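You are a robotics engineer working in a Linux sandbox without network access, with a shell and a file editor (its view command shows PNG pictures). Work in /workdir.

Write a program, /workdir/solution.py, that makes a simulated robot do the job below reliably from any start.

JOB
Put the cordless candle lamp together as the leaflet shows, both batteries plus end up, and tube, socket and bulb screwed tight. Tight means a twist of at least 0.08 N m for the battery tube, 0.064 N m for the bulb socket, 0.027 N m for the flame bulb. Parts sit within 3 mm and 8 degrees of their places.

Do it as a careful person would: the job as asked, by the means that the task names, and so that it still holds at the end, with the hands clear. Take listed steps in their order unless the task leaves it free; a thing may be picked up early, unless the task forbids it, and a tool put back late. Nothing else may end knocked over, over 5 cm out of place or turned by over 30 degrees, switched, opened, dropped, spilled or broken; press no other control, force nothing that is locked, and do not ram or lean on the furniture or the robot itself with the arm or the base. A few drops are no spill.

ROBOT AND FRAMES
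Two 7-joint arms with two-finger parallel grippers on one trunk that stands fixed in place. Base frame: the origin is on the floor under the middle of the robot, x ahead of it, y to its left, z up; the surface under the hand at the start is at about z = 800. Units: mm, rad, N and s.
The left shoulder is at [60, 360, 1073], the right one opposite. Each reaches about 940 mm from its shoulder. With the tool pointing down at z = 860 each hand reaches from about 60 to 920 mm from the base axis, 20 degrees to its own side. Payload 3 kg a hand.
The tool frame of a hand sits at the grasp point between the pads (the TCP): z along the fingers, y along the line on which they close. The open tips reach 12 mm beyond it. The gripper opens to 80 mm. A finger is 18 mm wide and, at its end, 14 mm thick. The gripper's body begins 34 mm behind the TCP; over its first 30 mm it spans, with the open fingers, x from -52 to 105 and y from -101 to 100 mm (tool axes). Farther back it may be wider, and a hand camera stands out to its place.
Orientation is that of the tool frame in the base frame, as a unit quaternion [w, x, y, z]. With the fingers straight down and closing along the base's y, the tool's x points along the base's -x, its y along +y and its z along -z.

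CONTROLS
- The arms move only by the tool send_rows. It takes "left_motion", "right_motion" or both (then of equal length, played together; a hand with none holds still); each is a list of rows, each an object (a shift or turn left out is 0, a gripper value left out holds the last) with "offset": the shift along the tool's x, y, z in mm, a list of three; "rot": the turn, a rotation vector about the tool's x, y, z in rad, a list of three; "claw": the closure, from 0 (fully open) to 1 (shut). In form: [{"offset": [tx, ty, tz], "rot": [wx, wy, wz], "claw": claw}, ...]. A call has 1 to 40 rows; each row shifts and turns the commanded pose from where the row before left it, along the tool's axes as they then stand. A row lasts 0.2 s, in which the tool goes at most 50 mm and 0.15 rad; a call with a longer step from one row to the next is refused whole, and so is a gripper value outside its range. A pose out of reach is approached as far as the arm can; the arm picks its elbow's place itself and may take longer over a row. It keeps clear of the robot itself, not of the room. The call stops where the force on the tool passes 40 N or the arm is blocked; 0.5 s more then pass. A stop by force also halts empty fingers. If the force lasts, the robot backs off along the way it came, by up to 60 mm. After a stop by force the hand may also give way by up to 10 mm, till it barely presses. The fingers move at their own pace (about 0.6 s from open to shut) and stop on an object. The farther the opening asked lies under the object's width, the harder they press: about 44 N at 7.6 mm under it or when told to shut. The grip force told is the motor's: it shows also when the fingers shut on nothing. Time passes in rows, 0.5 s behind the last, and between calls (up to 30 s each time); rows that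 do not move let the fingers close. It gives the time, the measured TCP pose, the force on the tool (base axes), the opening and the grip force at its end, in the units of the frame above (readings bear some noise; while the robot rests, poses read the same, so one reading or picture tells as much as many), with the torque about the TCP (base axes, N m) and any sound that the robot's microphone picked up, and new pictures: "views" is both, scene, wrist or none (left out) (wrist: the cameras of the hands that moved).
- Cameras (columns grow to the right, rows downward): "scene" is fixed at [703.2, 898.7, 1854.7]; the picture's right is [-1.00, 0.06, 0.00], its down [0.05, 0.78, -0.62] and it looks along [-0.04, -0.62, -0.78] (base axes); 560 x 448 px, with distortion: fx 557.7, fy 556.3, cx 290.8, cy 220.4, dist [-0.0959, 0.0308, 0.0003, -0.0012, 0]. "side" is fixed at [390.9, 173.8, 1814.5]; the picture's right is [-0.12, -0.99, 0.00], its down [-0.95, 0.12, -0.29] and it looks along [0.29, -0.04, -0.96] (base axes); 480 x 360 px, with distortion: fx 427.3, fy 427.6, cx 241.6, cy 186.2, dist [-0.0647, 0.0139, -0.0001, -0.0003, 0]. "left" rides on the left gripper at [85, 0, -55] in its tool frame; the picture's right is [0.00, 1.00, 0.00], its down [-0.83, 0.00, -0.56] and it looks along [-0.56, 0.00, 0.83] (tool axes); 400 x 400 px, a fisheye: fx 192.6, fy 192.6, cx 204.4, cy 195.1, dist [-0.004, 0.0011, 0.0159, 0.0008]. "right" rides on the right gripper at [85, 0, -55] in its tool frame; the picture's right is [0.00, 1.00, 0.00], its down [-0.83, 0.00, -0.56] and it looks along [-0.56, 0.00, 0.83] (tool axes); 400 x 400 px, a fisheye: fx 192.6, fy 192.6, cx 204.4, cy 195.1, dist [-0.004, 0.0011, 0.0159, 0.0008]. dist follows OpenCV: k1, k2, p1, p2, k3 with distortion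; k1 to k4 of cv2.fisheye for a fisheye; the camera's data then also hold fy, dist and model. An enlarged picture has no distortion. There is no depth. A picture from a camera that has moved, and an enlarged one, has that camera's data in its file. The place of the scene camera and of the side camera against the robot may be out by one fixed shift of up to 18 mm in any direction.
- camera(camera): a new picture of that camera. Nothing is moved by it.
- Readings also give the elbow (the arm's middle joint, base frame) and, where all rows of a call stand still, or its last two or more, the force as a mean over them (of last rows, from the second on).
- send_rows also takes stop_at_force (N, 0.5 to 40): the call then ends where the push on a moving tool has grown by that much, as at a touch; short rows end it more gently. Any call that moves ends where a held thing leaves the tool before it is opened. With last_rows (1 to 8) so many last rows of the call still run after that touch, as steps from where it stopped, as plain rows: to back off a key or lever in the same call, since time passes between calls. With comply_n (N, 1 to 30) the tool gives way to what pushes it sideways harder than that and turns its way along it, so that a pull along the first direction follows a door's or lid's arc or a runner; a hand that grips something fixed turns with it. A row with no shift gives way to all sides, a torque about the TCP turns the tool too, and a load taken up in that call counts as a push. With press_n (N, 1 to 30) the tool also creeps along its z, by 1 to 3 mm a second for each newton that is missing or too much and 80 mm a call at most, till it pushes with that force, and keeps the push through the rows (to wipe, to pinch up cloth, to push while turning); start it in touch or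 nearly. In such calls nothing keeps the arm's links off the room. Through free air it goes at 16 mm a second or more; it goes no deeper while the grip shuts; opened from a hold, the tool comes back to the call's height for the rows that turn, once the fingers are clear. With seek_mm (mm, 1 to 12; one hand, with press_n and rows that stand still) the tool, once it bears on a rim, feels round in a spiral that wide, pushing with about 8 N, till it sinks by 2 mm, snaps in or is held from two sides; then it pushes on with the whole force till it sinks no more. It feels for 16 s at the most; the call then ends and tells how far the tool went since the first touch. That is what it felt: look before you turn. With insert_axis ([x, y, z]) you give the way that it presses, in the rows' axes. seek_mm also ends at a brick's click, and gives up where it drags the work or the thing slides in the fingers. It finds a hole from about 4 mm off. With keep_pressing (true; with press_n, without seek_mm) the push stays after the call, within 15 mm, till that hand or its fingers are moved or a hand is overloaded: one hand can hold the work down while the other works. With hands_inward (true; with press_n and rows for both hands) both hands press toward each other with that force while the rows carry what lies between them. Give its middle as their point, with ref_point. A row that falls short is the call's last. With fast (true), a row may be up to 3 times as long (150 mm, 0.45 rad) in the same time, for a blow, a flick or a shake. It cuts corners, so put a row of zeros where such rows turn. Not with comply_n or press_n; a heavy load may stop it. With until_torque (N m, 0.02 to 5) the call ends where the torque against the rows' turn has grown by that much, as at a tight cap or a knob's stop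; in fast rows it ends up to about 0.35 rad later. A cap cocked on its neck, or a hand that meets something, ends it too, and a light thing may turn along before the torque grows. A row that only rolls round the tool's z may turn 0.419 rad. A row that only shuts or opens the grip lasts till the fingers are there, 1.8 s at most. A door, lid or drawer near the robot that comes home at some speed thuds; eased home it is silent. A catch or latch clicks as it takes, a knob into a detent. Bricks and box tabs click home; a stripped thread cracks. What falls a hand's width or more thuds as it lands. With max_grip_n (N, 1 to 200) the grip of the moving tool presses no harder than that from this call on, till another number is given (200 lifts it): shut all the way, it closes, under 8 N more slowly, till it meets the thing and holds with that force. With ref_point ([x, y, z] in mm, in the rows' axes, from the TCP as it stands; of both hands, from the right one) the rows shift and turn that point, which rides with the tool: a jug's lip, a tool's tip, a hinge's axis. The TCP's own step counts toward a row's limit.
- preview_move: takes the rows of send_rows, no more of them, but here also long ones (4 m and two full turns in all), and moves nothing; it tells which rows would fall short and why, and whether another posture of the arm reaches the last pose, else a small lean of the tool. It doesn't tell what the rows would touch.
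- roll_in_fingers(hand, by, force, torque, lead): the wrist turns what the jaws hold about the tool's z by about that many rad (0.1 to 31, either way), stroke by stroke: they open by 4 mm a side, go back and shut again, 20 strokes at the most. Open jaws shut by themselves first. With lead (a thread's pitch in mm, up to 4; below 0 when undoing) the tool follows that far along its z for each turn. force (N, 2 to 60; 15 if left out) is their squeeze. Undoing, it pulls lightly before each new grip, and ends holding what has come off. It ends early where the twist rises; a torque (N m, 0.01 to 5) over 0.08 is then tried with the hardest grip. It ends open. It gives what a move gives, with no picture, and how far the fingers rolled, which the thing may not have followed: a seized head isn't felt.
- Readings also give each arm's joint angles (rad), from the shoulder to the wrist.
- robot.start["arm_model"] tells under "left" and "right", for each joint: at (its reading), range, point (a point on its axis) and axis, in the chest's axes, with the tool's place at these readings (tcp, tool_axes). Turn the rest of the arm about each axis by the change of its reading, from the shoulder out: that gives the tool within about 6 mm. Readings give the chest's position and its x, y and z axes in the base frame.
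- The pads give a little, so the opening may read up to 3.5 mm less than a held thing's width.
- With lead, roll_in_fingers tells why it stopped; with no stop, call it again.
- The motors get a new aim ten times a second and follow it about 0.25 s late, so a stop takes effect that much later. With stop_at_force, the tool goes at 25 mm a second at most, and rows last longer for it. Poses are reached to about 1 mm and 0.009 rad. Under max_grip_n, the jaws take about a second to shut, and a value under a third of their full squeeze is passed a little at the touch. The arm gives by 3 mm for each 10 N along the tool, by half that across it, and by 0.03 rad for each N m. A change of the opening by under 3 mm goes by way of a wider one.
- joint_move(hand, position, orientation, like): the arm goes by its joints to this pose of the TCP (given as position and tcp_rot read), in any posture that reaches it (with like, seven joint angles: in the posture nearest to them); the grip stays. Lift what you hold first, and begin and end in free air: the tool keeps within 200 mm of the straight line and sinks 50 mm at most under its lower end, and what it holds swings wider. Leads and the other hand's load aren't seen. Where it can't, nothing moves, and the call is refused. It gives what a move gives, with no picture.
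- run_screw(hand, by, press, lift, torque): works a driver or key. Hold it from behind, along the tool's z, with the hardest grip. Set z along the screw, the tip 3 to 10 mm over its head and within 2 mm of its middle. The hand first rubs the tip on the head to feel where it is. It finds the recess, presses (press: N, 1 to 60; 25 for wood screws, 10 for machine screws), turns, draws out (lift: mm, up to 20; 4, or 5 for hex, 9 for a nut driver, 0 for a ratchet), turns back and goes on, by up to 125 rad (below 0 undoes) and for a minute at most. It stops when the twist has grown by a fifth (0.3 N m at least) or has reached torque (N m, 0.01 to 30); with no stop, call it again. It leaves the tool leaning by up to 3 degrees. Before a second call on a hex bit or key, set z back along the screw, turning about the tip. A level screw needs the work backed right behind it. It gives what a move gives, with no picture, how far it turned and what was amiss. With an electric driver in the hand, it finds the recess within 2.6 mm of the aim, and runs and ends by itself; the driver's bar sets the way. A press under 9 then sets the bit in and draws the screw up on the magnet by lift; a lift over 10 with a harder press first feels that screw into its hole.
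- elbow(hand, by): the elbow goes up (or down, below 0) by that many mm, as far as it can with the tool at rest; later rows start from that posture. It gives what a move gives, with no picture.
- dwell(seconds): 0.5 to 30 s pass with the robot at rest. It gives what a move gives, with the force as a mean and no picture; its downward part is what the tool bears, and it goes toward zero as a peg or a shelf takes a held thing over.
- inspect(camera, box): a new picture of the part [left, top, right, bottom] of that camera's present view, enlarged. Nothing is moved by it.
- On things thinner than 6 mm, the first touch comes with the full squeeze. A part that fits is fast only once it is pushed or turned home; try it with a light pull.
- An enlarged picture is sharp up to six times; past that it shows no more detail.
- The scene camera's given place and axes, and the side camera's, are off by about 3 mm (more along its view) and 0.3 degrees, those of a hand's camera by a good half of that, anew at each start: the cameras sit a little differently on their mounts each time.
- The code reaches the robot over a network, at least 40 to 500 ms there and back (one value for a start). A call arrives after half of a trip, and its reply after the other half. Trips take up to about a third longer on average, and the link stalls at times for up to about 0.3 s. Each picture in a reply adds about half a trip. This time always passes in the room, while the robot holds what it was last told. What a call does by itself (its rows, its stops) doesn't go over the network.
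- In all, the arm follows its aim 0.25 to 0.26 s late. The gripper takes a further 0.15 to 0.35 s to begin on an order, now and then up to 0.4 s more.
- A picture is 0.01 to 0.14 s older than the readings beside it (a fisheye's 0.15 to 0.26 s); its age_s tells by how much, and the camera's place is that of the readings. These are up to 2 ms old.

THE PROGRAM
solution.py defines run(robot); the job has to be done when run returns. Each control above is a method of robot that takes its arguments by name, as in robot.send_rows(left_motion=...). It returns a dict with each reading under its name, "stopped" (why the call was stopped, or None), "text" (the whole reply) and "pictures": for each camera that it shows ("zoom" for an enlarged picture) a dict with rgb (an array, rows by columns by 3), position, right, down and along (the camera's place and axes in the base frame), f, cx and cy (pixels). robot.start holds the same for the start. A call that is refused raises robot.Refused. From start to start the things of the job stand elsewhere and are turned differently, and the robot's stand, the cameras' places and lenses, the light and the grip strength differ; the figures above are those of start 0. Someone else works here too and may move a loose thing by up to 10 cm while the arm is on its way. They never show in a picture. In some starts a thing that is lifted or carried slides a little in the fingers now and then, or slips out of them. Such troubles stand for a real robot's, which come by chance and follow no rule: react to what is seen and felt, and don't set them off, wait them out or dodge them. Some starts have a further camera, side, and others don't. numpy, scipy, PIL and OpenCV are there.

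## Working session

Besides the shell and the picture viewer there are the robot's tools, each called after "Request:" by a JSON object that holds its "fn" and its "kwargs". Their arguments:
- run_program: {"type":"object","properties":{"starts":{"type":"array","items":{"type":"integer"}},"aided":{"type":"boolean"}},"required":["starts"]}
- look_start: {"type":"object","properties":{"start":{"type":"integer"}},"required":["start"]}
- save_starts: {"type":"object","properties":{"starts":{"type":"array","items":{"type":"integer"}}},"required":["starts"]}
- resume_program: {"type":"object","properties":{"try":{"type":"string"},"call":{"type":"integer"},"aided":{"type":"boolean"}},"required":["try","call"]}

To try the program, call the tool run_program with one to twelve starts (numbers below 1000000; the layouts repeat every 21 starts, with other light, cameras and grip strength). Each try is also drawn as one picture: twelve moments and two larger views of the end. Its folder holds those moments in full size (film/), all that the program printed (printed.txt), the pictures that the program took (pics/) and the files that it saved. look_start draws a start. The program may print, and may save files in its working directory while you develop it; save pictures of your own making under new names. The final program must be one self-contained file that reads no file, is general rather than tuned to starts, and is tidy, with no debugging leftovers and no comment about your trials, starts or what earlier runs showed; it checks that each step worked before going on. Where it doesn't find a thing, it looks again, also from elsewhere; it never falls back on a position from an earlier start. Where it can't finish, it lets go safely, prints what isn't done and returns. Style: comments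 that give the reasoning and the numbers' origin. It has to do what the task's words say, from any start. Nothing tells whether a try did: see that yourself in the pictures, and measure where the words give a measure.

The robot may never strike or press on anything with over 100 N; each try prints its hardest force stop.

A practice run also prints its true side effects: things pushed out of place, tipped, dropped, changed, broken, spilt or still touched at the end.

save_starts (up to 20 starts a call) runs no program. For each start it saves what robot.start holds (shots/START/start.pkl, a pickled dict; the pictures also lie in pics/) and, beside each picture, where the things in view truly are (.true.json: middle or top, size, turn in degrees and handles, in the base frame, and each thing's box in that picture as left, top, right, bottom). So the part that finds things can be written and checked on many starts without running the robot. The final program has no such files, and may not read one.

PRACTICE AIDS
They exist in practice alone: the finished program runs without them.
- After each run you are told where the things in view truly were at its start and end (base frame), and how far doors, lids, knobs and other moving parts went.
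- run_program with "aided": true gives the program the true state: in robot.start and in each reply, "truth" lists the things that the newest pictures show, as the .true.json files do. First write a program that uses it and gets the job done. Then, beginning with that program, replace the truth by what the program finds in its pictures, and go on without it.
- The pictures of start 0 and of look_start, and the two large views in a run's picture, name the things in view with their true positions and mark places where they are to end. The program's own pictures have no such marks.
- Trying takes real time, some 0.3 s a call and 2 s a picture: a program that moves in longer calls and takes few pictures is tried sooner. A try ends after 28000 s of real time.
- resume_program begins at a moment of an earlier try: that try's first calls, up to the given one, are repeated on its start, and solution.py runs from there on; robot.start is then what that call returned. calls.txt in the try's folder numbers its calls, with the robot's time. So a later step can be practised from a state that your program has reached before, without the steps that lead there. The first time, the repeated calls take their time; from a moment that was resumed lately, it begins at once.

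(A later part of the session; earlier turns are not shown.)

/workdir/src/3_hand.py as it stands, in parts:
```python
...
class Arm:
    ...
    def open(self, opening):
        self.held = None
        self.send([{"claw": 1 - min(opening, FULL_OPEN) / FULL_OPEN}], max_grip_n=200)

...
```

```bash
cd /workdir && cat src/3_hand.py
```

```text
# ---------------------------------------------------------------------------------------------
# The hand's shape and the arm's reach
# ---------------------------------------------------------------------------------------------
# A pose is six numbers: the TCP, the tool's lean from straight down as a level rotation vector,
# and its yaw. The yaw is not wrapped, so it also tells which way round the wrist is wound.

PAD = 3.0           # the grooves in the pads cross this far beyond the TCP
FULL_OPEN = 80.0
# As (x, x, y, y, z, z) in the tool frame, from the task and side views of a hand: the palm, the
# box on its back, the camera, the camera's bracket, the wrist and the lug on the wrist.
HAND_BOXES = ((-21, 21, -103, 103, -130, -34), (-54, -21, -19, 19, -86, -43), (74, 111, -24, 24, -86, -48),
              (21, 80, -24, 24, -102, -68), (-45, 45, -45, 45, -300, -103), (-62, 0, -92, 0, -160, -110))
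UPPER_ARM, FOREARM = 326.6, 392.8       # from the joints' places in the arm model
WRIST_DROP, WRIST_OFFSET = 207.0, 88.0
FOREARM_KINK = 0.21                     # between the forearm's joint axis and its line
FOREARM_RADIUS = 66.0
WIND = (-1.75, 3.3)                     # the last joint's range, less a third of a rad at each end


def finger_boxes(opening):
    """Tip and shank of both fingers, in the same form."""
    inner = opening / 2
    return [(-x, x, *sorted((side * (inner + near), side * (inner + far))), back, front)
            for side in (-1, 1) for x, near, far, back, front in ((10, 0, 15, -7, 12), (13, 8, 27, -36, -7))]


def rotation_of(poses):
    poses = np.asarray(poses)
    return turn(poses[..., [3, 4, 5]] * (1, 1, 0)) @ turn(poses[..., [3, 4, 5]] * UP) * (-1, 1, -1)


def poses_for(point, local, yaws, tilts):
    """Poses with these yaws, tilted about the tool's y, that put a point of the tool on `point`."""
    yaws, tilts = np.broadcast_arrays(yaws, tilts)
    poses = np.stack([0 * yaws, 0 * yaws, 0 * yaws, tilts * np.sin(yaws), -tilts * np.cos(yaws), yaws], -1)
    poses[..., :3] = point - rotation_of(poses) @ local
    return poses


def tilt_of(held):
    """The tilt of the tool with which a part in the fingers stands upright."""
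    return np.arctan2(-held.axis[0], -held.axis[2])


def raised(poses, by):
    return poses + np.multiply.outer(by, (0, 0, 1, 0, 0, 0))


def between(start, end, pace):
    """Poses from one to another; pace(gone, left) gives the length of each step. The steps also
    keep under the 0.15 rad that a row may turn."""
    length = max(np.linalg.norm(end[:3] - start[:3]), 1e-6)
    angle = np.linalg.norm(end[3:5] - start[3:5]) + abs(end[5] - start[5])
    longest = 0.135 * length / max(angle, 1e-9)
    gone = [0.0]
    while gone[-1] < length:
        gone.append(min(gone[-1] + min(pace(gone[-1], length - gone[-1]), longest), length))
    return start + np.outer(np.array(gone[1:]) / length, end - start)


class Reach:
    """What poses an arm can take, by a plain model with the elbow up."""

    def __init__(self, shoulder, sign):
        self.shoulder = shoulder
        self.sign = sign        # the arms mirror each other: +1 right, -1 left

    def wrist(self, poses):
        tool = rotation_of(poses)[..., 2]
        flange = poses[..., :3] - WRIST_DROP * tool
        return flange - WRIST_OFFSET * square_to(flange - self.shoulder, tool)

    def spare(self, poses):
        """How much farther the arm could stretch."""
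        return UPPER_ARM + FOREARM - np.linalg.norm(self.wrist(poses) - self.shoulder, axis=-1)

    def forearm(self, poses):
        """Unit vectors along the forearm and square to it, downward."""
        line = self.wrist(poses) - self.shoulder
        length = np.linalg.norm(line, axis=-1, keepdims=True)
        cosine = (length ** 2 + FOREARM ** 2 - UPPER_ARM ** 2) / (2 * length * FOREARM)
        dip = np.arccos(np.clip(cosine, -1, 1)) + FOREARM_KINK
        along = np.cos(dip) * line / length + np.sin(dip) * square_to(-UP, line / length)
        return along, square_to(-line, along)

    def wind(self, poses):
        """How far the last joint is wound; screwing a part on lowers the yaw."""
        outward = square_to(self.forearm(poses)[0], rotation_of(poses)[..., 2])
        outward = np.einsum("...i,...ij->...j", outward, turn(poses[..., 3:] * (1, 1, 0)))
        return self.sign * (poses[..., 5] - np.arctan2(outward[..., 1], outward[..., 0]))

    def allows(self, poses, spare=4.0):
        """Also keeps the tool below the forearm's line or well beside it: the wrist bends little
        upward, and has to spin to get past that line."""
        along, below = self.forearm(poses)
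        tool = rotation_of(poses)[..., 2]
        bend, swing = np.sum(tool * below, -1), np.abs(np.sum(tool * np.cross(along, below), -1))
        wind = self.wind(poses)
        return ((self.spare(poses) > spare) & ((bend > 0.06) | ((swing > 0.35) & (bend > -0.1)))
                & (wind > WIND[0] - 0.05) & (wind < WIND[1] + 0.05))

    def bearing(self, point):
        return np.arctan2(point[1] - self.shoulder[1], point[0] - self.shoulder[0])

    def yaws(self, point, step=0.17):
        """The yaws that the hand can take over a point, from one end of its wind to the other."""
        return self.bearing(point) + self.sign * np.linspace(*WIND, int(np.ptp(WIND) / step) + 1)

    def clearance(self, poses, opening, points, room, held=None):
        """For each pose, the least distance of the hand, the forearm and a held part from these
        points, from the wall and, but for the fingers, from the table."""
        poses = np.atleast_2d(poses)
        rotations, wrists = rotation_of(poses), self.wrist(poses)
        corners = np.vstack([grid(box[:2], box[2:4], box[4:]) for box in HAND_BOXES])
        corners = poses[:, None, :3] + corners @ rotations.transpose(0, 2, 1)
        least = np.min([room.back - corners[..., 0].max(1), corners[..., 2].min(1) - TABLE,
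                        wrists[:, 2] - FOREARM_RADIUS - TABLE], 0)
        if len(points) == 0:
            return least
        backward = unit(self.shoulder - wrists)
        offsets = (points - wrists[:, None]).astype(np.float32)
        along = np.clip(np.einsum("kni,ki->kn", offsets, backward), -30, 300)
        gaps = np.linalg.norm(offsets - along[..., None] * backward[:, None], axis=-1)
        least = np.minimum(least, gaps.min(1) - FOREARM_RADIUS)
        near = (np.linalg.norm(points - poses[:, None, :3], axis=-1) < 280).any(0)
        if near.any():
            local = ((points[near] - poses[:, None, :3]) @ rotations).astype(np.float32)
            for box in np.array([*HAND_BOXES, *finger_boxes(opening)], np.float32):
                outside = np.maximum(np.maximum(box[::2] - local, local - box[1::2]), 0)
                least = np.minimum(least, np.sqrt(np.einsum("kni,kni->kn", outside, outside).min(1)))
            if held is not None:
                height = (local - held.base) @ held.axis
                beside = np.linalg.norm(local - held.at(height), axis=-1) - held.kind.widest
                beyond = np.maximum(-height, height - held.kind.height)
                least = np.minimum(least, np.hypot(np.maximum(beside, 0), np.maximum(beyond, 0)).min(1))
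        return least


def lowest_point(pose, held):
    """How far the hand, with what it holds, reaches below the TCP."""
    points = [grid(box[:2], box[2:4], box[4:]) for box in (*HAND_BOXES, *finger_boxes(FULL_OPEN))]
    return -(np.vstack(points if held is None else [*points, held.skin]) @ rotation_of(pose)[2]).min()


class Arm:
    """One arm: its moves, its grip and its camera."""

    def __init__(self, robot, side):
        self.robot, self.side = robot, side
        start = robot.start
        shoulder = np.array(start["arm_model"][side]["point"][0]) @ start["chest axes"] + start["chest position"]
        self.reach = Reach(shoulder, 1 if side == "right" else -1)
        self.held = None            # the part in the fingers, in the tool frame
        self.take_readings(start)
        self.aim = self.pose        # rows add to the commanded pose, which is not told
        self.lens = start["pictures"][side]
        self.offset = self.pose[:3] - View(self.lens, self.opening).tool_position
        self.mount_error = self.balance = None

    def take_readings(self, reply):
        w, x, y, z = reply[f"{self.side}_tcp_rot"]
        rotation = Rotation.from_quat([x, y, z, w]).as_matrix()
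        lean = unit(np.cross(-UP, rotation[:, 2])) * np.arccos(np.clip(-rotation[2, 2], -1, 1))
        across = turn(-lean) @ rotation[:, 1]
        self.pose = np.array([*reply[f"{self.side}_position"], *lean[:2], np.arctan2(-across[0], across[1])])
        wind = -reply[f"{self.side}_joint angles"][6]
        self.pose[5] += 2 * np.pi * np.round(self.reach.sign * (wind - self.reach.wind(self.pose)) / (2 * np.pi))
        self.opening = reply[f"{self.side}_grip_width"]
        self.force = np.array(reply[f"{self.side}_force"])
        self.torque = np.array(reply[f"{self.side}_ft_torque"])

    def rows_to(self, poses):
        poses = np.vstack([self.aim, poses])
        rotations = rotation_of(poses)
        shifts = np.einsum("ni,nij->nj", np.diff(poses[:, :3], axis=0), rotations[:-1])
        turns = Rotation.from_matrix(rotations[:-1].transpose(0, 2, 1) @ rotations[1:]).as_rotvec()
        return [{"offset": shift.tolist(), "rot": rot.tolist()} for shift, rot in zip(shifts, turns)]

    def send(self, rows, **options):
        reply = self.robot.send_rows(**{f"{self.side}_motion": rows}, **options)
        self.take_readings(reply)
        if self.held is not None and self.opening < 2 * self.held.kind.radius(self.held.kind.grip) * 0.3:
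            name, self.held, self.aim = self.held.kind.name, None, self.pose
            raise Trouble(f"the {name} left the fingers")
        return reply

    def can_follow(self, poses):
        """Ask the robot itself. A third of the poses tell as much as all."""
        poses = poses[::-1][::max(3, len(poses) // 39 + 1)][::-1]
        reply = self.robot.preview_move(**{f"{self.side}_motion": self.rows_to(poses)})
        return not reply[f"{self.side} hand would fall short"]

    def follow(self, poses, opening=None, **options):
        """Go through these poses, a row each. Returns the last reply."""
        for first in range(0, len(poses), 39):
            chunk = poses[first:first + 39]
            last = first + 39 >= len(poses)
            rows = self.rows_to(chunk) + [{}] * last
            if opening is not None:
                rows[0]["claw"] = 1 - opening / FULL_OPEN
            reply = self.send(rows, **{name: value for name, value in options.items() if last or name != "views"})
            if reply["stopped"] or "press_n" in options:
                self.aim = self.pose
                break
            # A pose is met to about 1 mm. Within that, the reading and the sum of the rows are
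            # both fair guesses of the commanded pose; beyond it, only the reading is.
            miss = self.pose - chunk[-1]
            astray = np.linalg.norm(miss[:3]) > 3 or np.abs(miss[3:]).max() > 0.015
            self.aim = chunk[-1] + miss * last * (1.0 if astray else 0.4)
        return reply

    def go(self, poses, **options):
        """Follow a way through free air, and make sure of its end."""
        goal = poses[-1]
        for _ in range(3):
            reply = self.follow(poses, **options)
            if reply["stopped"]:
                raise Trouble(f"the {self.side} arm was stopped: {reply['stopped']}")
            miss = self.pose - goal
            if np.linalg.norm(miss[:3]) < 3 and np.abs(miss[3:]).max() < 0.015:
                return reply
            if np.linalg.norm(miss[:3]) > 25:
                break
            poses = self.line(goal)
        raise Trouble(f"the {self.side} arm fell {np.linalg.norm(miss[:3]):.0f} mm short")

    def line(self, goal):
        """A straight way that starts gently and ends in short rows, which are met more exactly."""
        return between(self.aim, goal, lambda gone, left: min(45, 8 + gone, 1 + 0.6 * left))

    def feel(self, goal, pace, force):
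        """Go straight at `pace` mm a row till the push grows by `force`; tells if it did."""
        return bool(self.follow(between(self.aim, goal, lambda gone, left: pace), stop_at_force=force)["stopped"])

    def shut(self, force):
        self.send([{"claw": 1.0}], max_grip_n=force)

    def open(self, opening):
        self.held = None
        self.send([{"claw": 1 - min(opening, FULL_OPEN) / FULL_OPEN}], max_grip_n=200)

    def holding(self, pose=None):
        """The held part in the base frame."""
        pose = self.pose if pose is None else pose
        return self.held.carried(pose[:3], rotation_of(pose))

    def calibrate(self, picture):
        error, strength = find_mount_error(View(picture, self.opening))
        if strength < 0.6:
            raise Trouble(f"the {self.side} camera does not show its fingers")
        self.mount_error, self.balance = error, table_colour(picture)

    def view(self, picture):
        return View(picture, self.opening, self.offset, self.mount_error, self.balance)

    def zoom(self, box):
        return self.view(self.robot.inspect(camera=self.side, box=box)["pictures"]["zoom"])

    def look_at(self, points, margin=10.0):
        """An enlarged picture with these points in it, and a margin in mm around them."""
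        rotation = rotation_of(self.pose)
        right, down, along = CAMERA_AXES @ rotation.T
        place = self.pose[:3] + rotation @ CAMERA_PLACE
        wide = View({**self.lens, "position": place, "right": right, "down": down, "along": along}, self.opening)
        pixels = wide.project(points)
        side = np.ptp(pixels, axis=0).max() + 2 * margin / wide.pixel_size(points.mean(0))
        side = np.clip(side, wide.size[0] / 6, 0.6 * wide.size[0])      # sharp up to six times
        corner = np.clip((pixels.min(0) + pixels.max(0) - side) / 2, 0, wide.size - side)
        return self.zoom([int(value) for value in (*corner, *(corner + side))])
```

```bash
cd /workdir && cat dev/xlib.py dev/x1.py dev/show.py tmp/t_find.py tmp/tile.py; cat runs/012_start5/calls.txt | head -30; ls runs/012_start5 runs/015_start33 shots/0 shots/0/* start0/pics
```

```text
import numpy as np, cv2, pickle, time
from scipy.spatial.transform import Rotation as Rot
np.set_printoptions(precision=2, suppress=True, linewidth=200)
def q2R(q): return Rot.from_quat([q[1],q[2],q[3],q[0]]).as_matrix()
def down(yaw): return Rot.from_rotvec([0,0,yaw]).as_matrix()@np.diag([-1.,1,-1])
PICS={}
def save(n,p):
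    cv2.imwrite(n+'.png',p['rgb'][:,:,::-1]); PICS[n]=p
    pickle.dump(p,open(n+'.pkl','wb'))
def project(p,X):
    d=np.atleast_2d(X)-p['position']; x=d@p['right']; y=d@p['down']; z=d@p['along']
    if p.get('model')=='fisheye':
        r=np.hypot(x,y)+1e-9; t=np.arctan2(r,z); k=p['dist']; td=t*(1+k[0]*t**2+k[1]*t**4+k[2]*t**6+k[3]*t**8)
        return np.c_[p['cx']+p['f']*td*x/r,p['cy']+p['fy']*td*y/r]
    x=x/z;y=y/z
    if p.get('model')=='radial':
        k=p['dist']; r2=x*x+y*y; g=1+k[0]*r2+k[1]*r2**2+k[4]*r2**3
        x,y=x*g+2*k[2]*x*y+k[3]*(r2+2*x*x),y*g+k[2]*(r2+2*y*y)+2*k[3]*x*y
    return np.c_[p['cx']+p['f']*x,p['cy']+p.get('fy',p['f'])*y]
class Arm:
    def __init__(s,robot,side):
        s.robot=robot; s.side=side; s.up(robot.start); s.sync()
    def sync(s): s.cp=s.p.copy(); s.cR=s.R.copy()
    def up(s,r,show=None):
        k=s.side; s.r=r
        if k+'_position' in r:
            s.p=np.array(r[k+'_position']); s.R=q2R(r[k+'_tcp_rot']); s.f=np.array(r[k+'_force']); s.t=np.array(r[k+'_ft_torque']); s.w=r[k+'_grip_width']; s.q=np.array(r[k+'_joint angles']); s.g=r[k+'_gripper_force']
        if show is not None:
            rv=Rot.from_matrix(s.R@np.diag([-1.,1,-1])).as_rotvec()
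            extra=[l for l in r['text'].split('\n') if not l.startswith(('left_','right_','chest','clock')) and 'joints allow' not in l]
            print(f"[{show}] t={r.get('clock')} p={s.p} rv={np.round(rv,3).tolist()} F={s.f} T={np.round(s.t,3).tolist()} w={s.w} g={s.g} {[e[:150] for e in extra if 'stops so far' not in e]}")
        return r
    def rows(s,p,R,step=40,turn=0.14,claw=None,p0=None,R0=None):
        p0=s.cp if p0 is None else p0; R0=s.cR if R0 is None else R0
        rv=Rot.from_matrix(R0.T@R).as_rotvec(); d=np.array(p)-p0
        n=int(max(1,np.ceil(np.linalg.norm(d)/step),np.ceil(np.linalg.norm(rv)/turn)))
        rows=[]
        for i in range(n):
            Ri=R0@Rot.from_rotvec(rv*i/n).as_matrix()
            row={'offset':(Ri.T@d/n).tolist(),'rot':(rv/n).tolist()}
            if claw is not None: row['claw']=claw
            rows.append(row)
        return rows
    def send(s,rows,show='',**kw):
        r=s.up(s.robot.send_rows(**{s.side+'_motion':rows},**kw),show)
        for row in rows:
            s.cp=s.cp+s.cR@np.array(row.get('offset',[0,0,0.])); s.cR=s.cR@Rot.from_rotvec(row.get('rot',[0,0,0.])).as_matrix()
        if r['stopped'] or 'press_n' in kw or 'reach' in r['text']:
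            s.cp=s.p.copy()
            if Rot.from_matrix(s.cR.T@s.R).magnitude()>0.012: s.cR=s.R.copy()
        return r
    def roll(s,**kw):
        r=s.up(s.robot.roll_in_fingers(hand=s.side,**kw),f'roll {kw}'); s.sync(); return r
    def go(s,p,R=None,step=40,claw=None,show='go',**kw):
        R=s.cR if R is None else R
        return s.send(s.rows(p,R,step,claw=claw)+([] if 'stop_at_force' in kw else [{}]),show+f' {np.array(p)}',**kw)
    def grip(s,w,**kw):
        return s.send([{'claw':float(np.clip(1-w/80,0,1))}],f'grip {w}',**kw)
    def cam(s):
        return dict(position=s.p+s.R@[85,0,-55],right=s.R@[0,1,0],down=s.R@[-.8268,0,-.5625],along=s.R@[-.5625,0,.8268],f=192.6,fy=192.6,cx=204.4,cy=195.1,dist=[-0.004,0.0011,0.0159,0.0008],model='fisheye')
    def zoom(s,name,X,half):
        c=s.cam(); u,v=project(c,X)[0]; h=half/np.linalg.norm(np.array(X)-c['position'])*192.6
        r=s.robot.inspect(camera=s.side,box=[int(u-h),int(v-h),int(u+h),int(v+h)]); save(name,r['pictures']['zoom']); return r
def fixed_zoom(robot,cam,name,X,half):
    c=FIX[cam]; u,v=project(c,X)[0]; h=half/np.linalg.norm(np.array(X)-c['position'])*c['f']
    r=robot.inspect(camera=cam,box=[int(u-h),int(v-h),int(u+h),int(v+h)]); save(name,r['pictures']['zoom']); return r
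FIX={}
def setup(robot):
    for c in('scene','side'):
        FIX[c]=robot.start['pictures'][c] if c in robot.start.get('pictures',{}) else robot.camera(camera=c)['pictures'][c]
    return Arm(robot,'left'),Arm(robot,'right')
def truth(r,name): return [t for t in r.get('truth',[]) if name in t['name']]
def showtruth(r,*names):
    for t in r.get('truth',[]):
        if any(n in t['name'] for n in names): print('     TRUE',{k:v for k,v in t.items() if k not in('size','box')})
def look_R(dirn):
    # tool frame whose camera looks along dirn, camera side up
    a=np.array(dirn,float); a/=np.linalg.norm(a); r=np.cross([0,0,1.],a); r/=np.linalg.norm(r); d=np.cross(a,r)
    C=np.c_[[0,1,0],[-.8268,0,-.5625],[-.5625,0,.8268]]
    return Rot.from_matrix(np.c_[r,d,a]@C.T).as_matrix()
def lean(yaw,tilt):
    return down(yaw)@Rot.from_rotvec([0,-tilt,0]).as_matrix()
def resume(robot):
    robot.start=robot.dwell(seconds=0.5)
    return Arm(robot,'left'),Arm(robot,'right')
def yaws(r,*names): return [ (t['yaw'],t['centre'],t['tilt']) for n in names for t in truth(r,n)[:1]]
def twist_curve(A,robot,steps,names,press=15,still=6):
    for a in steps:
        kw=dict(press_n=press) if press else {}
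        r=A.send([{'rot':[0,0,a]}]+[{}]*still,None,views='wrist',**kw)
        yaw=Rot.from_matrix(A.R@np.diag([-1.,1,-1])).as_rotvec()[2]
        print(f'{a:+.2f} hand {np.degrees(yaw):.1f} z {A.p[2]} Fz {A.f[2]} Tz {A.t[2]}',yaws(r,*names),r['stopped'],r.get('sound',''),[l for l in r['text'].split('\n') if not l.startswith(('left_','right_','chest','clock')) and 'joints allow' not in l])
def fine(A,p,R=None,n=4,tol=0.25):
    R=A.R if R is None else R
    for i in range(n):
        A.go(p,R,show='   fine')
        if np.linalg.norm(A.p-p)<tol: break
def run(robot):
    L,R=Arm(robot,'left'),Arm(robot,'right')
    D=[]
    def keep(tag,A,r):
        for c,p in r['pictures'].items():
            D.append(dict(tag=tag,cam=c,side=A.side,pic=p,p=A.p.copy(),R=A.R.copy(),w=A.w,truth=r.get('truth')))
    def ins(tag,A,box): keep(tag,A,robot.inspect(camera=A.side,box=box))
    def ease(A,p,Rm,**kw):
        p=np.array(p,float); d=p-A.cp; n=np.linalg.norm(d); u=d/n
        rows=A.rows(p-u*12,Rm,45)+[{'offset':(Rm.T@u*s).tolist()} for s in(8,3,1)]+[{}]
        A.send(rows,None,**kw); E.append((A.p-p).round(1).tolist())
    E=[]
    def survey(A,x,y):
        ease(A,[x,y,1130],lean(0,0.06),views='wrist'); keep('wide',A,A.r)
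        ins('sur',A,[55,45,235,225]); ins('sur',A,[175,45,355,225])
    ease(L,[500,400,1130],down(0))
    survey(R,730,-330); ins('f80',R,[95,160,315,380])
    survey(R,710,-90)
    ease(R,[500,-400,1130],down(0))
    survey(L,710,110); ins('f80',L,[95,160,315,380])
    survey(L,700,350)
    pickle.dump(D,open('data.pkl','wb'))
    open('err.txt','w').write(str(E))
PAL={0:(0,0,0),BLUE:(110,60,30),CYAN:(255,220,0),GREY:(190,190,190),BRASS:(0,200,220),WOOD:(90,110,170),AMBER:(0,120,255),GREEN:(0,190,0),RED:(0,0,255)}
def class_image(v):
    lut=np.zeros((256,3),np.uint8)
    for k,c in PAL.items(): lut[k]=c
    im=lut[v.colours]; im[v.open==0]//=3; return im
def overlay(v,groups=(),scale=1):
    im=v.picture['rgb'][:,:,::-1].copy(); im[v.open==0]=im[v.open==0]*0.75
    if scale!=1: im=cv2.resize(im,None,fx=scale,fy=scale,interpolation=cv2.INTER_CUBIC)
    for k,parts in enumerate(groups):
        if not parts: continue
        pts,_=edges_of(parts,v)
        for u in (v.project(pts)+.5)*scale-.5:
            cv2.circle(im,tuple(np.round(u*16).astype(int).tolist()),10,[(0,255,0),(255,0,255),(0,255,255)][k%3],-1,cv2.LINE_AA,4)
    return im
import glob,pickle,time,sys
exec(''.join(open(f).read() for f in sorted(glob.glob('src/[0-3]*.py'))))
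np.set_printoptions(precision=1,suppress=True,linewidth=200)
NAME={'foot':'weighted lamp foot'}
ims=[]
for f in sorted(glob.glob(sys.argv[1]+'/data.pkl')):
    D=pickle.load(open(f,'rb')); t0=time.time()
    cal={}
    for d in D:
        if d['tag']=='wide' and d['side'] not in cal: cal[d['side']]=(find_mount_error(View(d['pic'],80))[0],table_colour(d['pic']))
    views=[View(d['pic'],80,*cal[d['side']]) for d in D if d['tag']=='sur']
    T=[t for d in D for t in d['truth'] or []]
    room=Room(views); t1=time.time()
    for v in views: room.hide_leaflet(v)
    lf=[t for t in T if t['name']=='leaflet'][0]; a=np.radians(lf['yaw']+90); 
    out=f"{f[9:16]} x {room.front}-{room.back} y {room.right}..{room.left} leaf {room.leaflet[0][:2]+96.5*room.leaflet[1][:2]-lf['centre'][:2]} {np.degrees(np.arctan2(*room.leaflet[1][1::-1])-a):.0f} |"
    found=[]
    for k in (FOOT,SLEEVE,RING,TUBE,BULB,BATTERY,BATTERY,SOCKET):
        s,p=spot(k,views,room,found)
        if p is None: out+=f' {k.name} NONE'; continue
        found.append(p); e=min(np.linalg.norm(np.array(t['centre'][:2])-p.base[:2]) for t in T if t['name']==NAME.get(k.name,k.name))
        s2=spot(k,views,room,found)[0] if len(sys.argv)>2 else 0
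        out+=f' {s:.2f}/{e:.0f}'+(f'({s2:.2f})' if len(sys.argv)>2 else '')
    print(out,f'{t1-t0:.1f}s {time.time()-t1:.1f}s')
    im=np.dstack([(room.coloured(views,BLUE,0)>0)*np.uint8(160)]*3)
    for p in room.points: im[int((p[0]-400)/2)%375,int((p[1]+800)/2)]=(0,0,255) if p[2]>821 else (0,255,0)
    ims.append(im[50:,100:])
sys.path.insert(0,'tmp'); from tile import tile; tile(ims[:6],'tmp/a.png',2)
import sys, cv2, numpy as np
def tile(files, out, cols=2, size=None):
    ims=[cv2.imread(f) if isinstance(f,str) else f for f in files]
    if size: ims=[cv2.resize(i,None,fx=size/max(i.shape[:2]),fy=size/max(i.shape[:2]),interpolation=cv2.INTER_AREA if size<max(i.shape[:2]) else cv2.INTER_CUBIC) for i in ims]
    h=max(i.shape[0] for i in ims); w=max(i.shape[1] for i in ims)
    rows=(len(ims)+cols-1)//cols
    S=np.zeros((rows*h,cols*w,3),np.uint8)
    for k,i in enumerate(ims):
        S[k//cols*h:k//cols*h+i.shape[0],k%cols*w:k%cols*w+i.shape[1]]=i
    cv2.imwrite(out,S)
if __name__=='__main__':
    tile(sys.argv[4:],sys.argv[1],int(sys.argv[2]),int(sys.argv[3]) or None)
1 2.0 s send_rows
2 4.8 s send_rows
3 5.0 s inspect
4 6.0 s send_rows
5 6.2 s inspect
6 7.4 s send_rows
7 10.1 s send_rows
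8 12.0 s send_rows
9 14.6 s send_rows
10 16.6 s send_rows
11 16.7 s inspect
12 19.3 s dwell
13 21.2 s send_rows
14 22.6 s send_rows
15 22.8 s inspect
16 26.4 s send_rows
17 26.6 s inspect
18 29.2 s send_rows
19 29.4 s inspect
20 30.5 s dwell
21 57.6 s roll_in_fingers
22 57.8 s inspect
23 85.5 s roll_in_fingers
24 85.6 s inspect
25 113.7 s roll_in_fingers
26 113.8 s inspect
27 127.1 s roll_in_fingers
28 126.6 s inspect
29 127.8 s dwell
30 129.5 s send_rows
shots/0/start.pkl

runs/012_start5:
calls.txt
film.png
printed.txt
solution.py

runs/015_start33:
calls.txt
data.pkl
err.txt
film.png
printed.txt
solution.py

shots/0:
pics
start.pkl

shots/0/pics:
000_left.json
000_left.png
000_left.true.json
000_right.json
000_right.png
000_right.true.json
000_scene.json
000_scene.png
000_scene.true.json
000_side.json
000_side.png
000_side.true.json

start0/pics:
000_left.json
000_left.png
000_right.json
000_right.png
000_scene.json
000_scene.png
000_side.json
000_side.png
```

```bash
cd /workdir && sed -i "s/View(d\['pic'\],80,\*cal/View(d['pic'],80,np.zeros(3),*cal/" tmp/t_find.py && timeout 500 python tmp/t_find.py 'runs/015*' 2; cat shots/0/pics/000_scene.true.json | head -c 3000
```

```text
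start33 x 532.0-948.0 y -496.0..898.0 leaf [1.5 2. ] 0 | 0.95/3(0.11) 0.82/2(0.01) 0.56/4(0.04) 0.89/3(0.14) 0.54/1(0.09) 0.84/3(0.82) 0.82/3(0.00) 0.84/2(0.00) 17.6s 5.9s
start34 x 532.0-946.0 y -348.0..898.0 leaf [1.5 5. ] 0 | 0.79/2(0.14) 0.79/1(0.00) 0.55/2(0.04) 0.86/2(0.33) 0.71/2(0.00) 0.80/1(0.73) 0.73/2(0.01) 0.83/2(0.00) 8.6s 5.5s
start35 x 532.0-948.0 y -450.0..898.0 leaf [2.5 3.1] -0 | 0.83/2(0.11) 0.88/0(0.10) 0.56/1(0.07) 0.85/2(0.12) 0.73/1(0.05) 0.87/3(0.78) 0.78/1(0.01) 0.81/2(0.00) 9.3s 5.6s
start36 x 532.0-948.0 y -494.0..898.0 leaf [3.5 6. ] 0 | 0.83/4(0.10) 0.78/3(0.18) 0.52/2(0.06) 0.82/3(0.13) 0.78/3(0.03) 0.84/3(0.78) 0.78/4(0.00) 0.84/3(0.00) 6.6s 4.9s
start37 x 532.0-948.0 y -348.0..898.0 leaf [-0.5  3. ] 1 | 0.86/1(0.09) 0.83/1(0.11) 0.53/1(0.06) 0.87/2(0.13) 0.70/1(0.05) 0.82/0(0.79) 0.79/0(0.00) 0.87/0(0.00) 8.4s 6.3s
start38 x 530.0-944.0 y -396.0..898.0 leaf [-1.5  5. ] 0 | 0.92/2(0.13) 0.85/4(0.00) 0.54/5(0.05) 0.86/2(0.13) 0.75/3(0.00) 0.91/2(0.90) 0.90/4(0.02) 0.88/1(0.00) 9.9s 5.0s
start39 x 530.0-946.0 y -448.0..898.0 leaf [-0.6  1.1] -0 | 0.75/3(0.09) 0.77/2(0.00) 0.62/2(0.00) 0.81/2(0.16) 0.65/2(0.13) 0.89/2(0.88) 0.88/2(0.00) 0.72/1(0.00) 7.9s 6.5s
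start40 x 534.0-950.0 y -400.0..720.0 leaf [2.3 3.2] -0 | 0.86/4(0.10) 0.84/3(0.10) 0.57/1(0.00) 0.86/3(0.12) 0.73/5(0.05) 0.87/1(0.87) 0.87/3(0.00) 0.90/3(0.00) 7.6s 4.9s
start43 x 532.0-946.0 y -398.0..726.0 leaf [-0.5  2. ] 0 | 0.91/1(0.08) 0.86/1(0.02) 0.60/1(0.05) 0.79/1(0.12) 0.76/1(0.00) 0.88/1(0.88) 0.88/2(0.00) 0.85/0(0.00) 8.0s 6.0s
start45 x 578.0-994.0 y -448.0..898.0 leaf [-1.2  1.6] -0 | 0.88/2(0.09) 0.82/2(0.09) 0.58/3(0.04) 0.60/0(0.12) 0.66/2(0.03) 0.90/2(0.80) 0.80/2(0.00) 0.82/0(0.00) 7.9s 6.3s
{"time_s": 0.0, "things": [{"name": "weighted lamp foot", "centre": [712.0, 7.0, 820.0], "size": [94.0, 94.0, 40.0], "yaw": -61.0, "tilt": 0, "foot_top_z": [800.0, 840.0], "box": [243, 186, 280, 216]}, {"name": "battery", "centre": [801.0, -183.0, 825.0], "size": [14.0, 14.0, 50.0], "yaw": -78.0, "tilt": 0, "foot_top_z": [800.0, 850.0], "box": [222, 134, 229, 150]}, {"name": "battery", "centre": [627.0, 112.0, 825.0], "size": [14.0, 14.0, 50.0], "yaw": 124.0, "tilt": 0, "foot_top_z": [800.0, 850.0], "box": [296, 219, 302, 236]}, {"name": "candle sleeve", "centre": [652.0, -123.0, 848.0], "size": [25.0, 25.0, 96.0], "yaw": -138.0, "tilt": 0, "foot_top_z": [800.0, 896.0], "box": [277, 132, 287, 166]}, {"name": "holly ring", "centre": [731.0, 353.0, 808.0], "size": [52.0, 52.0, 16.0], "yaw": 167.0, "tilt": 0, "foot_top_z": [800.0, 816.0], "box": [244, 313, 270, 339]}, {"name": "battery tube", "centre": [871.0, -24.0, 860.0], "size": [32.0, 32.0, 120.0], "yaw": 111.0, "tilt": 0, "foot_top_z": [800.0, 920.0], "box": [187, 159, 203, 196]}, {"name": "bulb socket", "centre": [633.0, 164.0, 811.0], "size": [26.0, 26.0, 22.0], "yaw": 15.0, "tilt": 0, "foot_top_z": [800.0, 822.0], "box": [293, 243, 304, 257]}, {"name": "flame bulb", "centre": [844.0, -326.0, 829.0], "size":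 [21.0, 21.0, 59.0], "yaw": 154.0, "tilt": 0, "foot_top_z": [800.0, 859.0], "box": [206, 98, 214, 115]}, {"name": "drilled parts block", "centre": [730.0, -250.0, 810.0], "size": [200.0, 60.0, 20.0], "yaw": -90.0, "tilt": 0, "foot_top_z": [800.0, 820.0], "box": [240, 101, 264, 157]}, {"name": "leaflet", "centre": [889.0, 270.0, 933.0], "size": [420.0, 193.0, 265.0], "yaw": -90.0, "tilt": 0, "foot_top_z": [800.0, 1065.0], "box": [116, 141, 228, 393]}]}
```

View /workdir/start0/pics/000_scene.png

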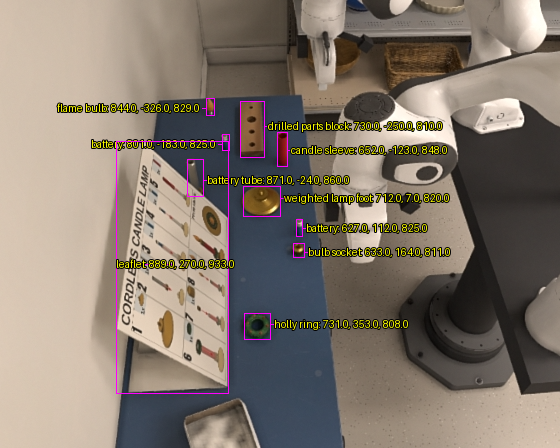

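View /workdir/runs/012_start5/film.png

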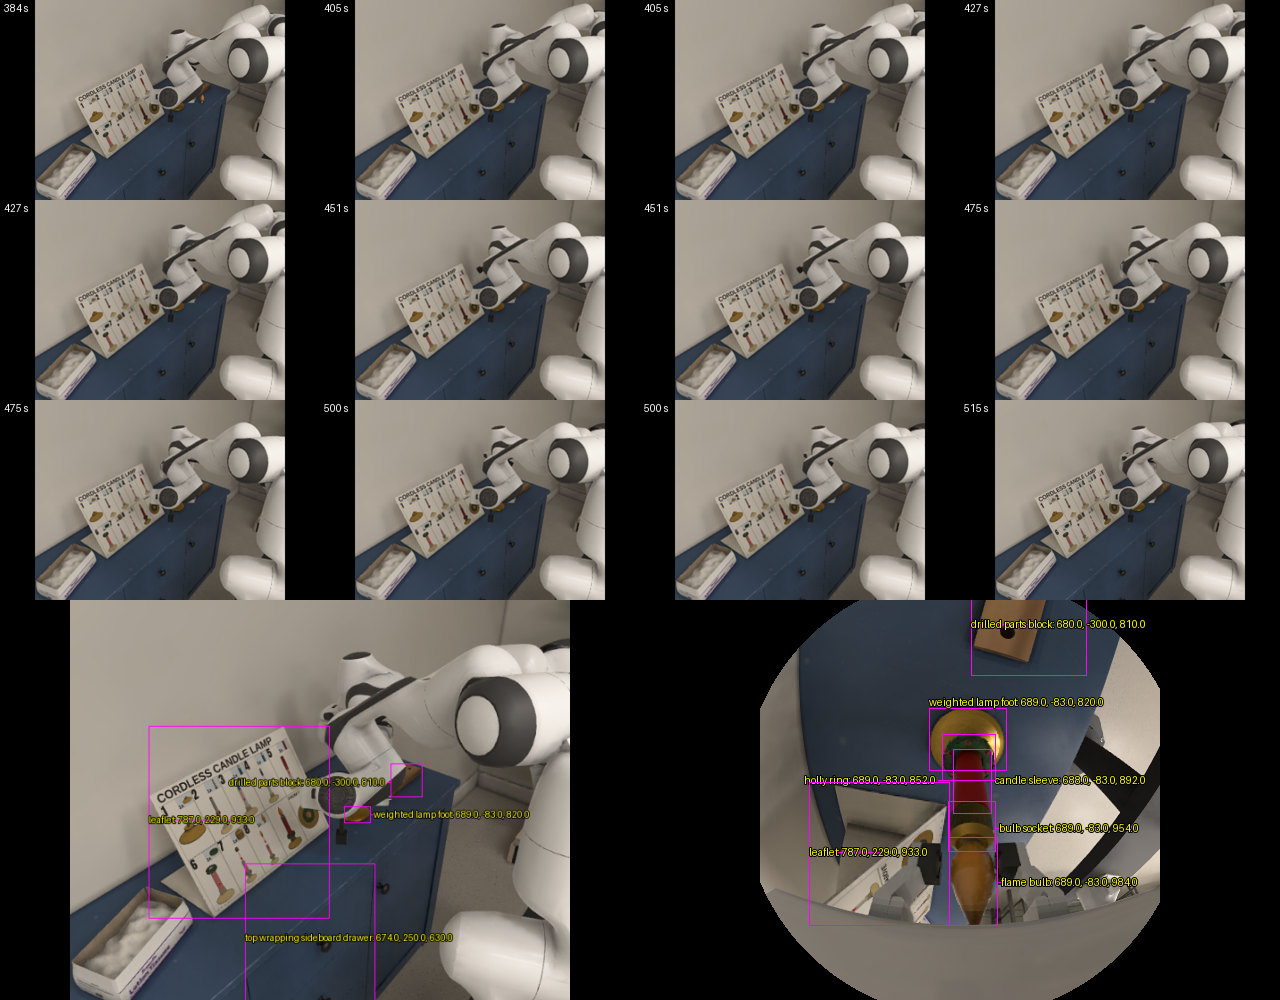

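```bash
cd /workdir && cat tmp/lay.py; cat > tmp/lay2.py <<'EOF'
import json,glob,pickle,numpy as np
L={}
for s in range(20):
    T={}
    for f in glob.glob(f'shots/{s}/pics/*.true.json'):
        for t in json.load(open(f))['things']:
            T[(t['name'],tuple(t['centre'][:2]))]=t
    L[s]=list(T.values())
for f in sorted(glob.glob('runs/01[35]*/data.pkl')):
    s=int(f.split('start')[1].split('/')[0]); T={}
    for d in pickle.load(open(f,'rb')):
        for t in d['truth'] or []: T[(t['name'],tuple(t['centre'][:2]))]=t
    L[s]=list(T.values())
pickle.dump(L,open('tmp/layouts.pkl','wb'))
ab={'weighted lamp foot':'F','battery':'B','candle sleeve':'Sl','holly ring':'R','battery tube':'T','bulb socket':'So','flame bulb':'Bu','drilled parts block':'Bl','leaflet':'Lf'}
for s in sorted(L,key=lambda s:(s%21,s)):
    o=sorted([(list(ab).index(t['name']),f"{ab[t['name']]}({t['centre'][0]:.0f},{t['centre'][1]:.0f})"+(f"@{t['yaw']:.0f}" if t['name'] in('leaflet','drilled parts block') else '')) for t in L[s] if t['name'] in ab])
    print(s,' '.join(x[1] for x in o))
EOF
python tmp/lay2.py
```

```text
import pickle, json, glob, numpy as np, sys
for i in range(5,20):
    s=pickle.load(open(f'shots/{i}/start.pkl','rb'))
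    th={}
    for f in glob.glob(f'shots/{i}/pics/*.true.json'):
        for t in json.load(open(f))['things']:
            if 'foot_top_z' not in t: print('   ODD',f,t); continue
            th[(t['name'],tuple(t['centre']))]=t
    print(i, len(s['pictures']), 'L',s['left_position'],'R',s['right_position'])
    print('    ',' | '.join(f"{k[0].split()[-1]} {int(k[1][0])},{int(k[1][1])}"+(f" z{t['foot_top_z'][0]}" if t['foot_top_z'][0]!=800 else '')+(f" y{int(t['yaw'])}" if k[0].split()[-1] in('block','leaflet') else '')+(' TILT' if t['tilt'] else '') for k,t in sorted(th.items())), len(set(tuple(t['size']) for t in th.values())))
0 F(712,7) B(627,112) B(801,-183) Sl(652,-123) R(731,353) T(871,-24) So(633,164) Bu(844,-326) Bl(730,-250)@-90 Lf(889,270)@-90
21 F(712,8) B(627,112) B(801,-183) Sl(652,-123) R(730,353) T(871,-23) So(633,164) Bu(844,-326) Bl(730,-250)@-90 Lf(889,270)@-90
1 F(852,-233) B(687,152) B(735,-36) Sl(911,-36) R(662,295) T(820,-112) So(656,21) Bu(775,-20) Bl(680,-250)@-90 Lf(839,270)@-90
22 F(852,-233) B(687,151) B(735,-37) Sl(911,-36) R(662,295) T(820,-112) So(656,21) Bu(774,-20) Bl(680,-250)@-90 Lf(839,270)@-90
43 F(852,-233) B(687,151) B(735,-37) Sl(911,-36) R(662,295) T(820,-112) So(656,21) Bu(774,-20) Bl(680,-250)@-90 Lf(839,270)@-90
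2 F(726,51) B(662,-234) B(820,-227) Sl(767,-52) R(723,359) T(636,73) So(647,175) Bu(684,-64) Bl(730,-200)@-90
23 F(726,51) B(662,-234) B(820,-227) Sl(767,-52) R(723,359) T(636,73) So(647,175) Bu(684,-64) Bl(730,-200)@-90 Lf(889,320)@-90
3 F(860,-318) B(655,25) B(956,-198) Sl(765,-112) R(668,-128) T(804,-187) So(657,170) Bu(680,-35) Bl(730,-300)@-90 Lf(837,186)@-83
24 F(861,-317) B(655,26) B(956,-198) Sl(766,-112) R(668,-128) T(804,-187) So(657,171) Bu(680,-34) Bl(730,-300)@-90 Lf(837,186)@-83
45 F(861,-317) B(655,26) B(956,-198) Sl(766,-112) R(668,-128) T(804,-187) So(657,171) Bu(680,-34) Bl(730,-300)@-90 Lf(837,186)@-83
4 F(607,-9) B(568,-209) B(693,-164) Sl(645,-126) R(725,-43) T(851,-251) So(644,299) Bu(838,-164) Bl(680,-300)@-90 Lf(811,246)@-90
25 F(607,-9) B(568,-209) B(693,-164) Sl(645,-126) R(725,-42) T(851,-250) So(644,299) Bu(838,-164) Bl(680,-300)@-90 Lf(811,247)@-90
5 F(694,-80) B(606,-380) B(757,-235) Sl(598,-8) R(582,-133) T(578,98) So(641,187) Bu(596,-207) Bl(680,-300)@-90 Lf(787,229)@-88
26 F(694,-80) B(606,-380) B(757,-235) Sl(598,-8) R(582,-133) T(578,98) So(641,187) Bu(596,-207) Bl(680,-300)@-90 Lf(787,229)@-88
6 F(735,-35) B(589,-131) B(704,-122) Sl(898,-271) R(614,38) T(772,-159) So(598,272) Bu(619,-319) Bl(680,-250)@-90 Lf(823,269)@-93
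27 F(735,-35) B(589,-131) B(704,-122) Sl(898,-271) R(614,38) T(772,-159) So(597,273) Bu(620,-319) Bl(680,-250)@-90 Lf(823,269)@-93
7 F(810,-84) B(667,-31) B(709,-246) Sl(907,-116) R(707,43) T(869,-213) So(755,113) Bu(680,-285) Bl(780,-300)@-90
28 F(810,-84) B(667,-31) B(709,-246) Sl(907,-116) R(707,43) T(869,-213) So(755,113) Bu(680,-285) Bl(780,-300)@-90 Lf(920,234)@-90
8 F(666,190) B(640,-273) B(832,-403) Sl(735,-130) R(633,2) T(801,-154) So(731,-58) Bu(896,-165) Bl(730,-350)@-90 Lf(889,170)@-90
29 F(666,190) B(640,-273) B(832,-403) Sl(735,-130) R(633,2) T(801,-154) So(731,-58) Bu(896,-165) Bl(730,-350)@-90 Lf(889,170)@-90
9 F(833,-352) B(562,-230) B(568,-157) Sl(585,-352) R(677,-27) T(745,-129) So(575,118) Bu(830,-233) Bl(680,-350)@-90 Lf(829,170)@-91
30 F(833,-352) B(562,-230) B(568,-157) Sl(585,-352) R(677,-27) T(745,-129) So(575,118) Bu(830,-233) Bl(680,-350)@-90 Lf(829,170)@-91
10 F(713,31) B(631,101) B(857,-289) Sl(767,-93) R(650,294) T(611,-65) So(601,211) Bu(758,-199) Bl(680,-200)@-90 Lf(830,329)@-92
31 F(713,31) B(631,101) B(857,-289) Sl(767,-93) R(650,294) T(611,-65) So(601,211) Bu(758,-199) Bl(680,-200)@-90 Lf(830,329)@-92
11 F(696,-88) B(583,-304) B(824,-157) Sl(775,-271) R(599,59) T(867,-41) So(566,-17) Bu(583,-384) Bl(680,-300)@-90 Lf(833,229)@-91
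32 F(696,-88) B(583,-305) B(824,-157) Sl(775,-271) R(599,59) T(867,-41) So(566,-17) Bu(583,-385) Bl(680,-300)@-90 Lf(833,229)@-91
12 F(835,-158) B(668,-87) B(871,-306) Sl(659,-173) R(624,235) T(791,-319) So(625,-80) Bu(828,-386) Bl(680,-350)@-90 Lf(827,142)@-90
33 F(835,-158) B(668,-87) B(871,-306) Sl(659,-173) R(624,235) T(791,-319) So(625,-80) Bu(828,-386) Bl(680,-350)@-90 Lf(827,142)@-90
13 F(645,251) B(584,-101) B(611,-183) Sl(828,-231) R(596,-12) T(847,-111) So(726,55) Bu(765,2) Bl(680,-200)@-90 Lf(821,299)@-90
34 F(645,251) B(584,-101) B(611,-183) Sl(828,-231) R(596,-12) T(847,-111) So(726,55) Bu(765,2) Bl(680,-200)@-90 Lf(821,299)@-90
14 F(632,-51) B(564,-234) B(728,-1) Sl(862,-144) R(610,115) T(593,-293) So(643,277) Bu(735,-115) Bl(680,-300)@-90 Lf(784,237)@-91
35 F(632,-51) B(564,-234) B(728,-1) Sl(862,-144) R(610,115) T(593,-293) So(643,277) Bu(735,-115) Bl(680,-300)@-90 Lf(784,237)@-91
15 F(625,-90) B(716,-61) B(801,-314) Sl(752,-337) R(594,164) T(743,-198) So(668,27) Bu(816,-457) Bl(680,-350)@-90 Lf(829,180)@-90
36 F(625,-90) B(716,-61) B(801,-314) Sl(752,-337) R(594,164) T(743,-198) So(668,27) Bu(816,-457) Bl(680,-350)@-90 Lf(829,180)@-90
16 F(608,233) B(632,-37) B(830,-215) Sl(809,-154) R(614,374) T(602,-186) So(625,28) Bu(567,-98) Bl(680,-200)@-90 Lf(785,258)@-91
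37 F(608,233) B(632,-37) B(830,-215) Sl(809,-154) R(614,374) T(602,-186) So(625,28) Bu(567,-98) Bl(680,-200)@-90 Lf(785,257)@-91
17 F(747,-35) B(777,-218) B(895,-56) Sl(590,-208) R(621,-69) T(609,105) So(686,236) Bu(795,-258) Bl(680,-250)@-90 Lf(834,265)@-90
38 F(747,-35) B(777,-218) B(895,-56) Sl(590,-208) R(621,-69) T(609,105) So(686,236) Bu(795,-258) Bl(680,-250)@-90 Lf(834,265)@-90
18 F(617,-104) B(575,-310) B(809,-402) Sl(675,4) R(869,-97) T(773,-94) So(668,75) Bu(739,-40) Bl(680,-300)@-90 Lf(831,215)@-92
39 F(617,-105) B(575,-310) B(809,-402) Sl(675,4) R(869,-97) T(773,-95) So(668,75) Bu(739,-41) Bl(680,-300)@-90 Lf(831,215)@-92
19 F(835,-227) B(777,-9) B(794,-75) Sl(789,-131) R(708,-19) T(616,-171) So(606,91) Bu(829,-346) Bl(680,-250)@-90 Lf(774,249)@-93
40 F(835,-227) B(777,-9) B(794,-75) Sl(789,-131) R(708,-19) T(616,-171) So(606,91) Bu(829,-345) Bl(680,-250)@-90 Lf(774,249)@-93
```

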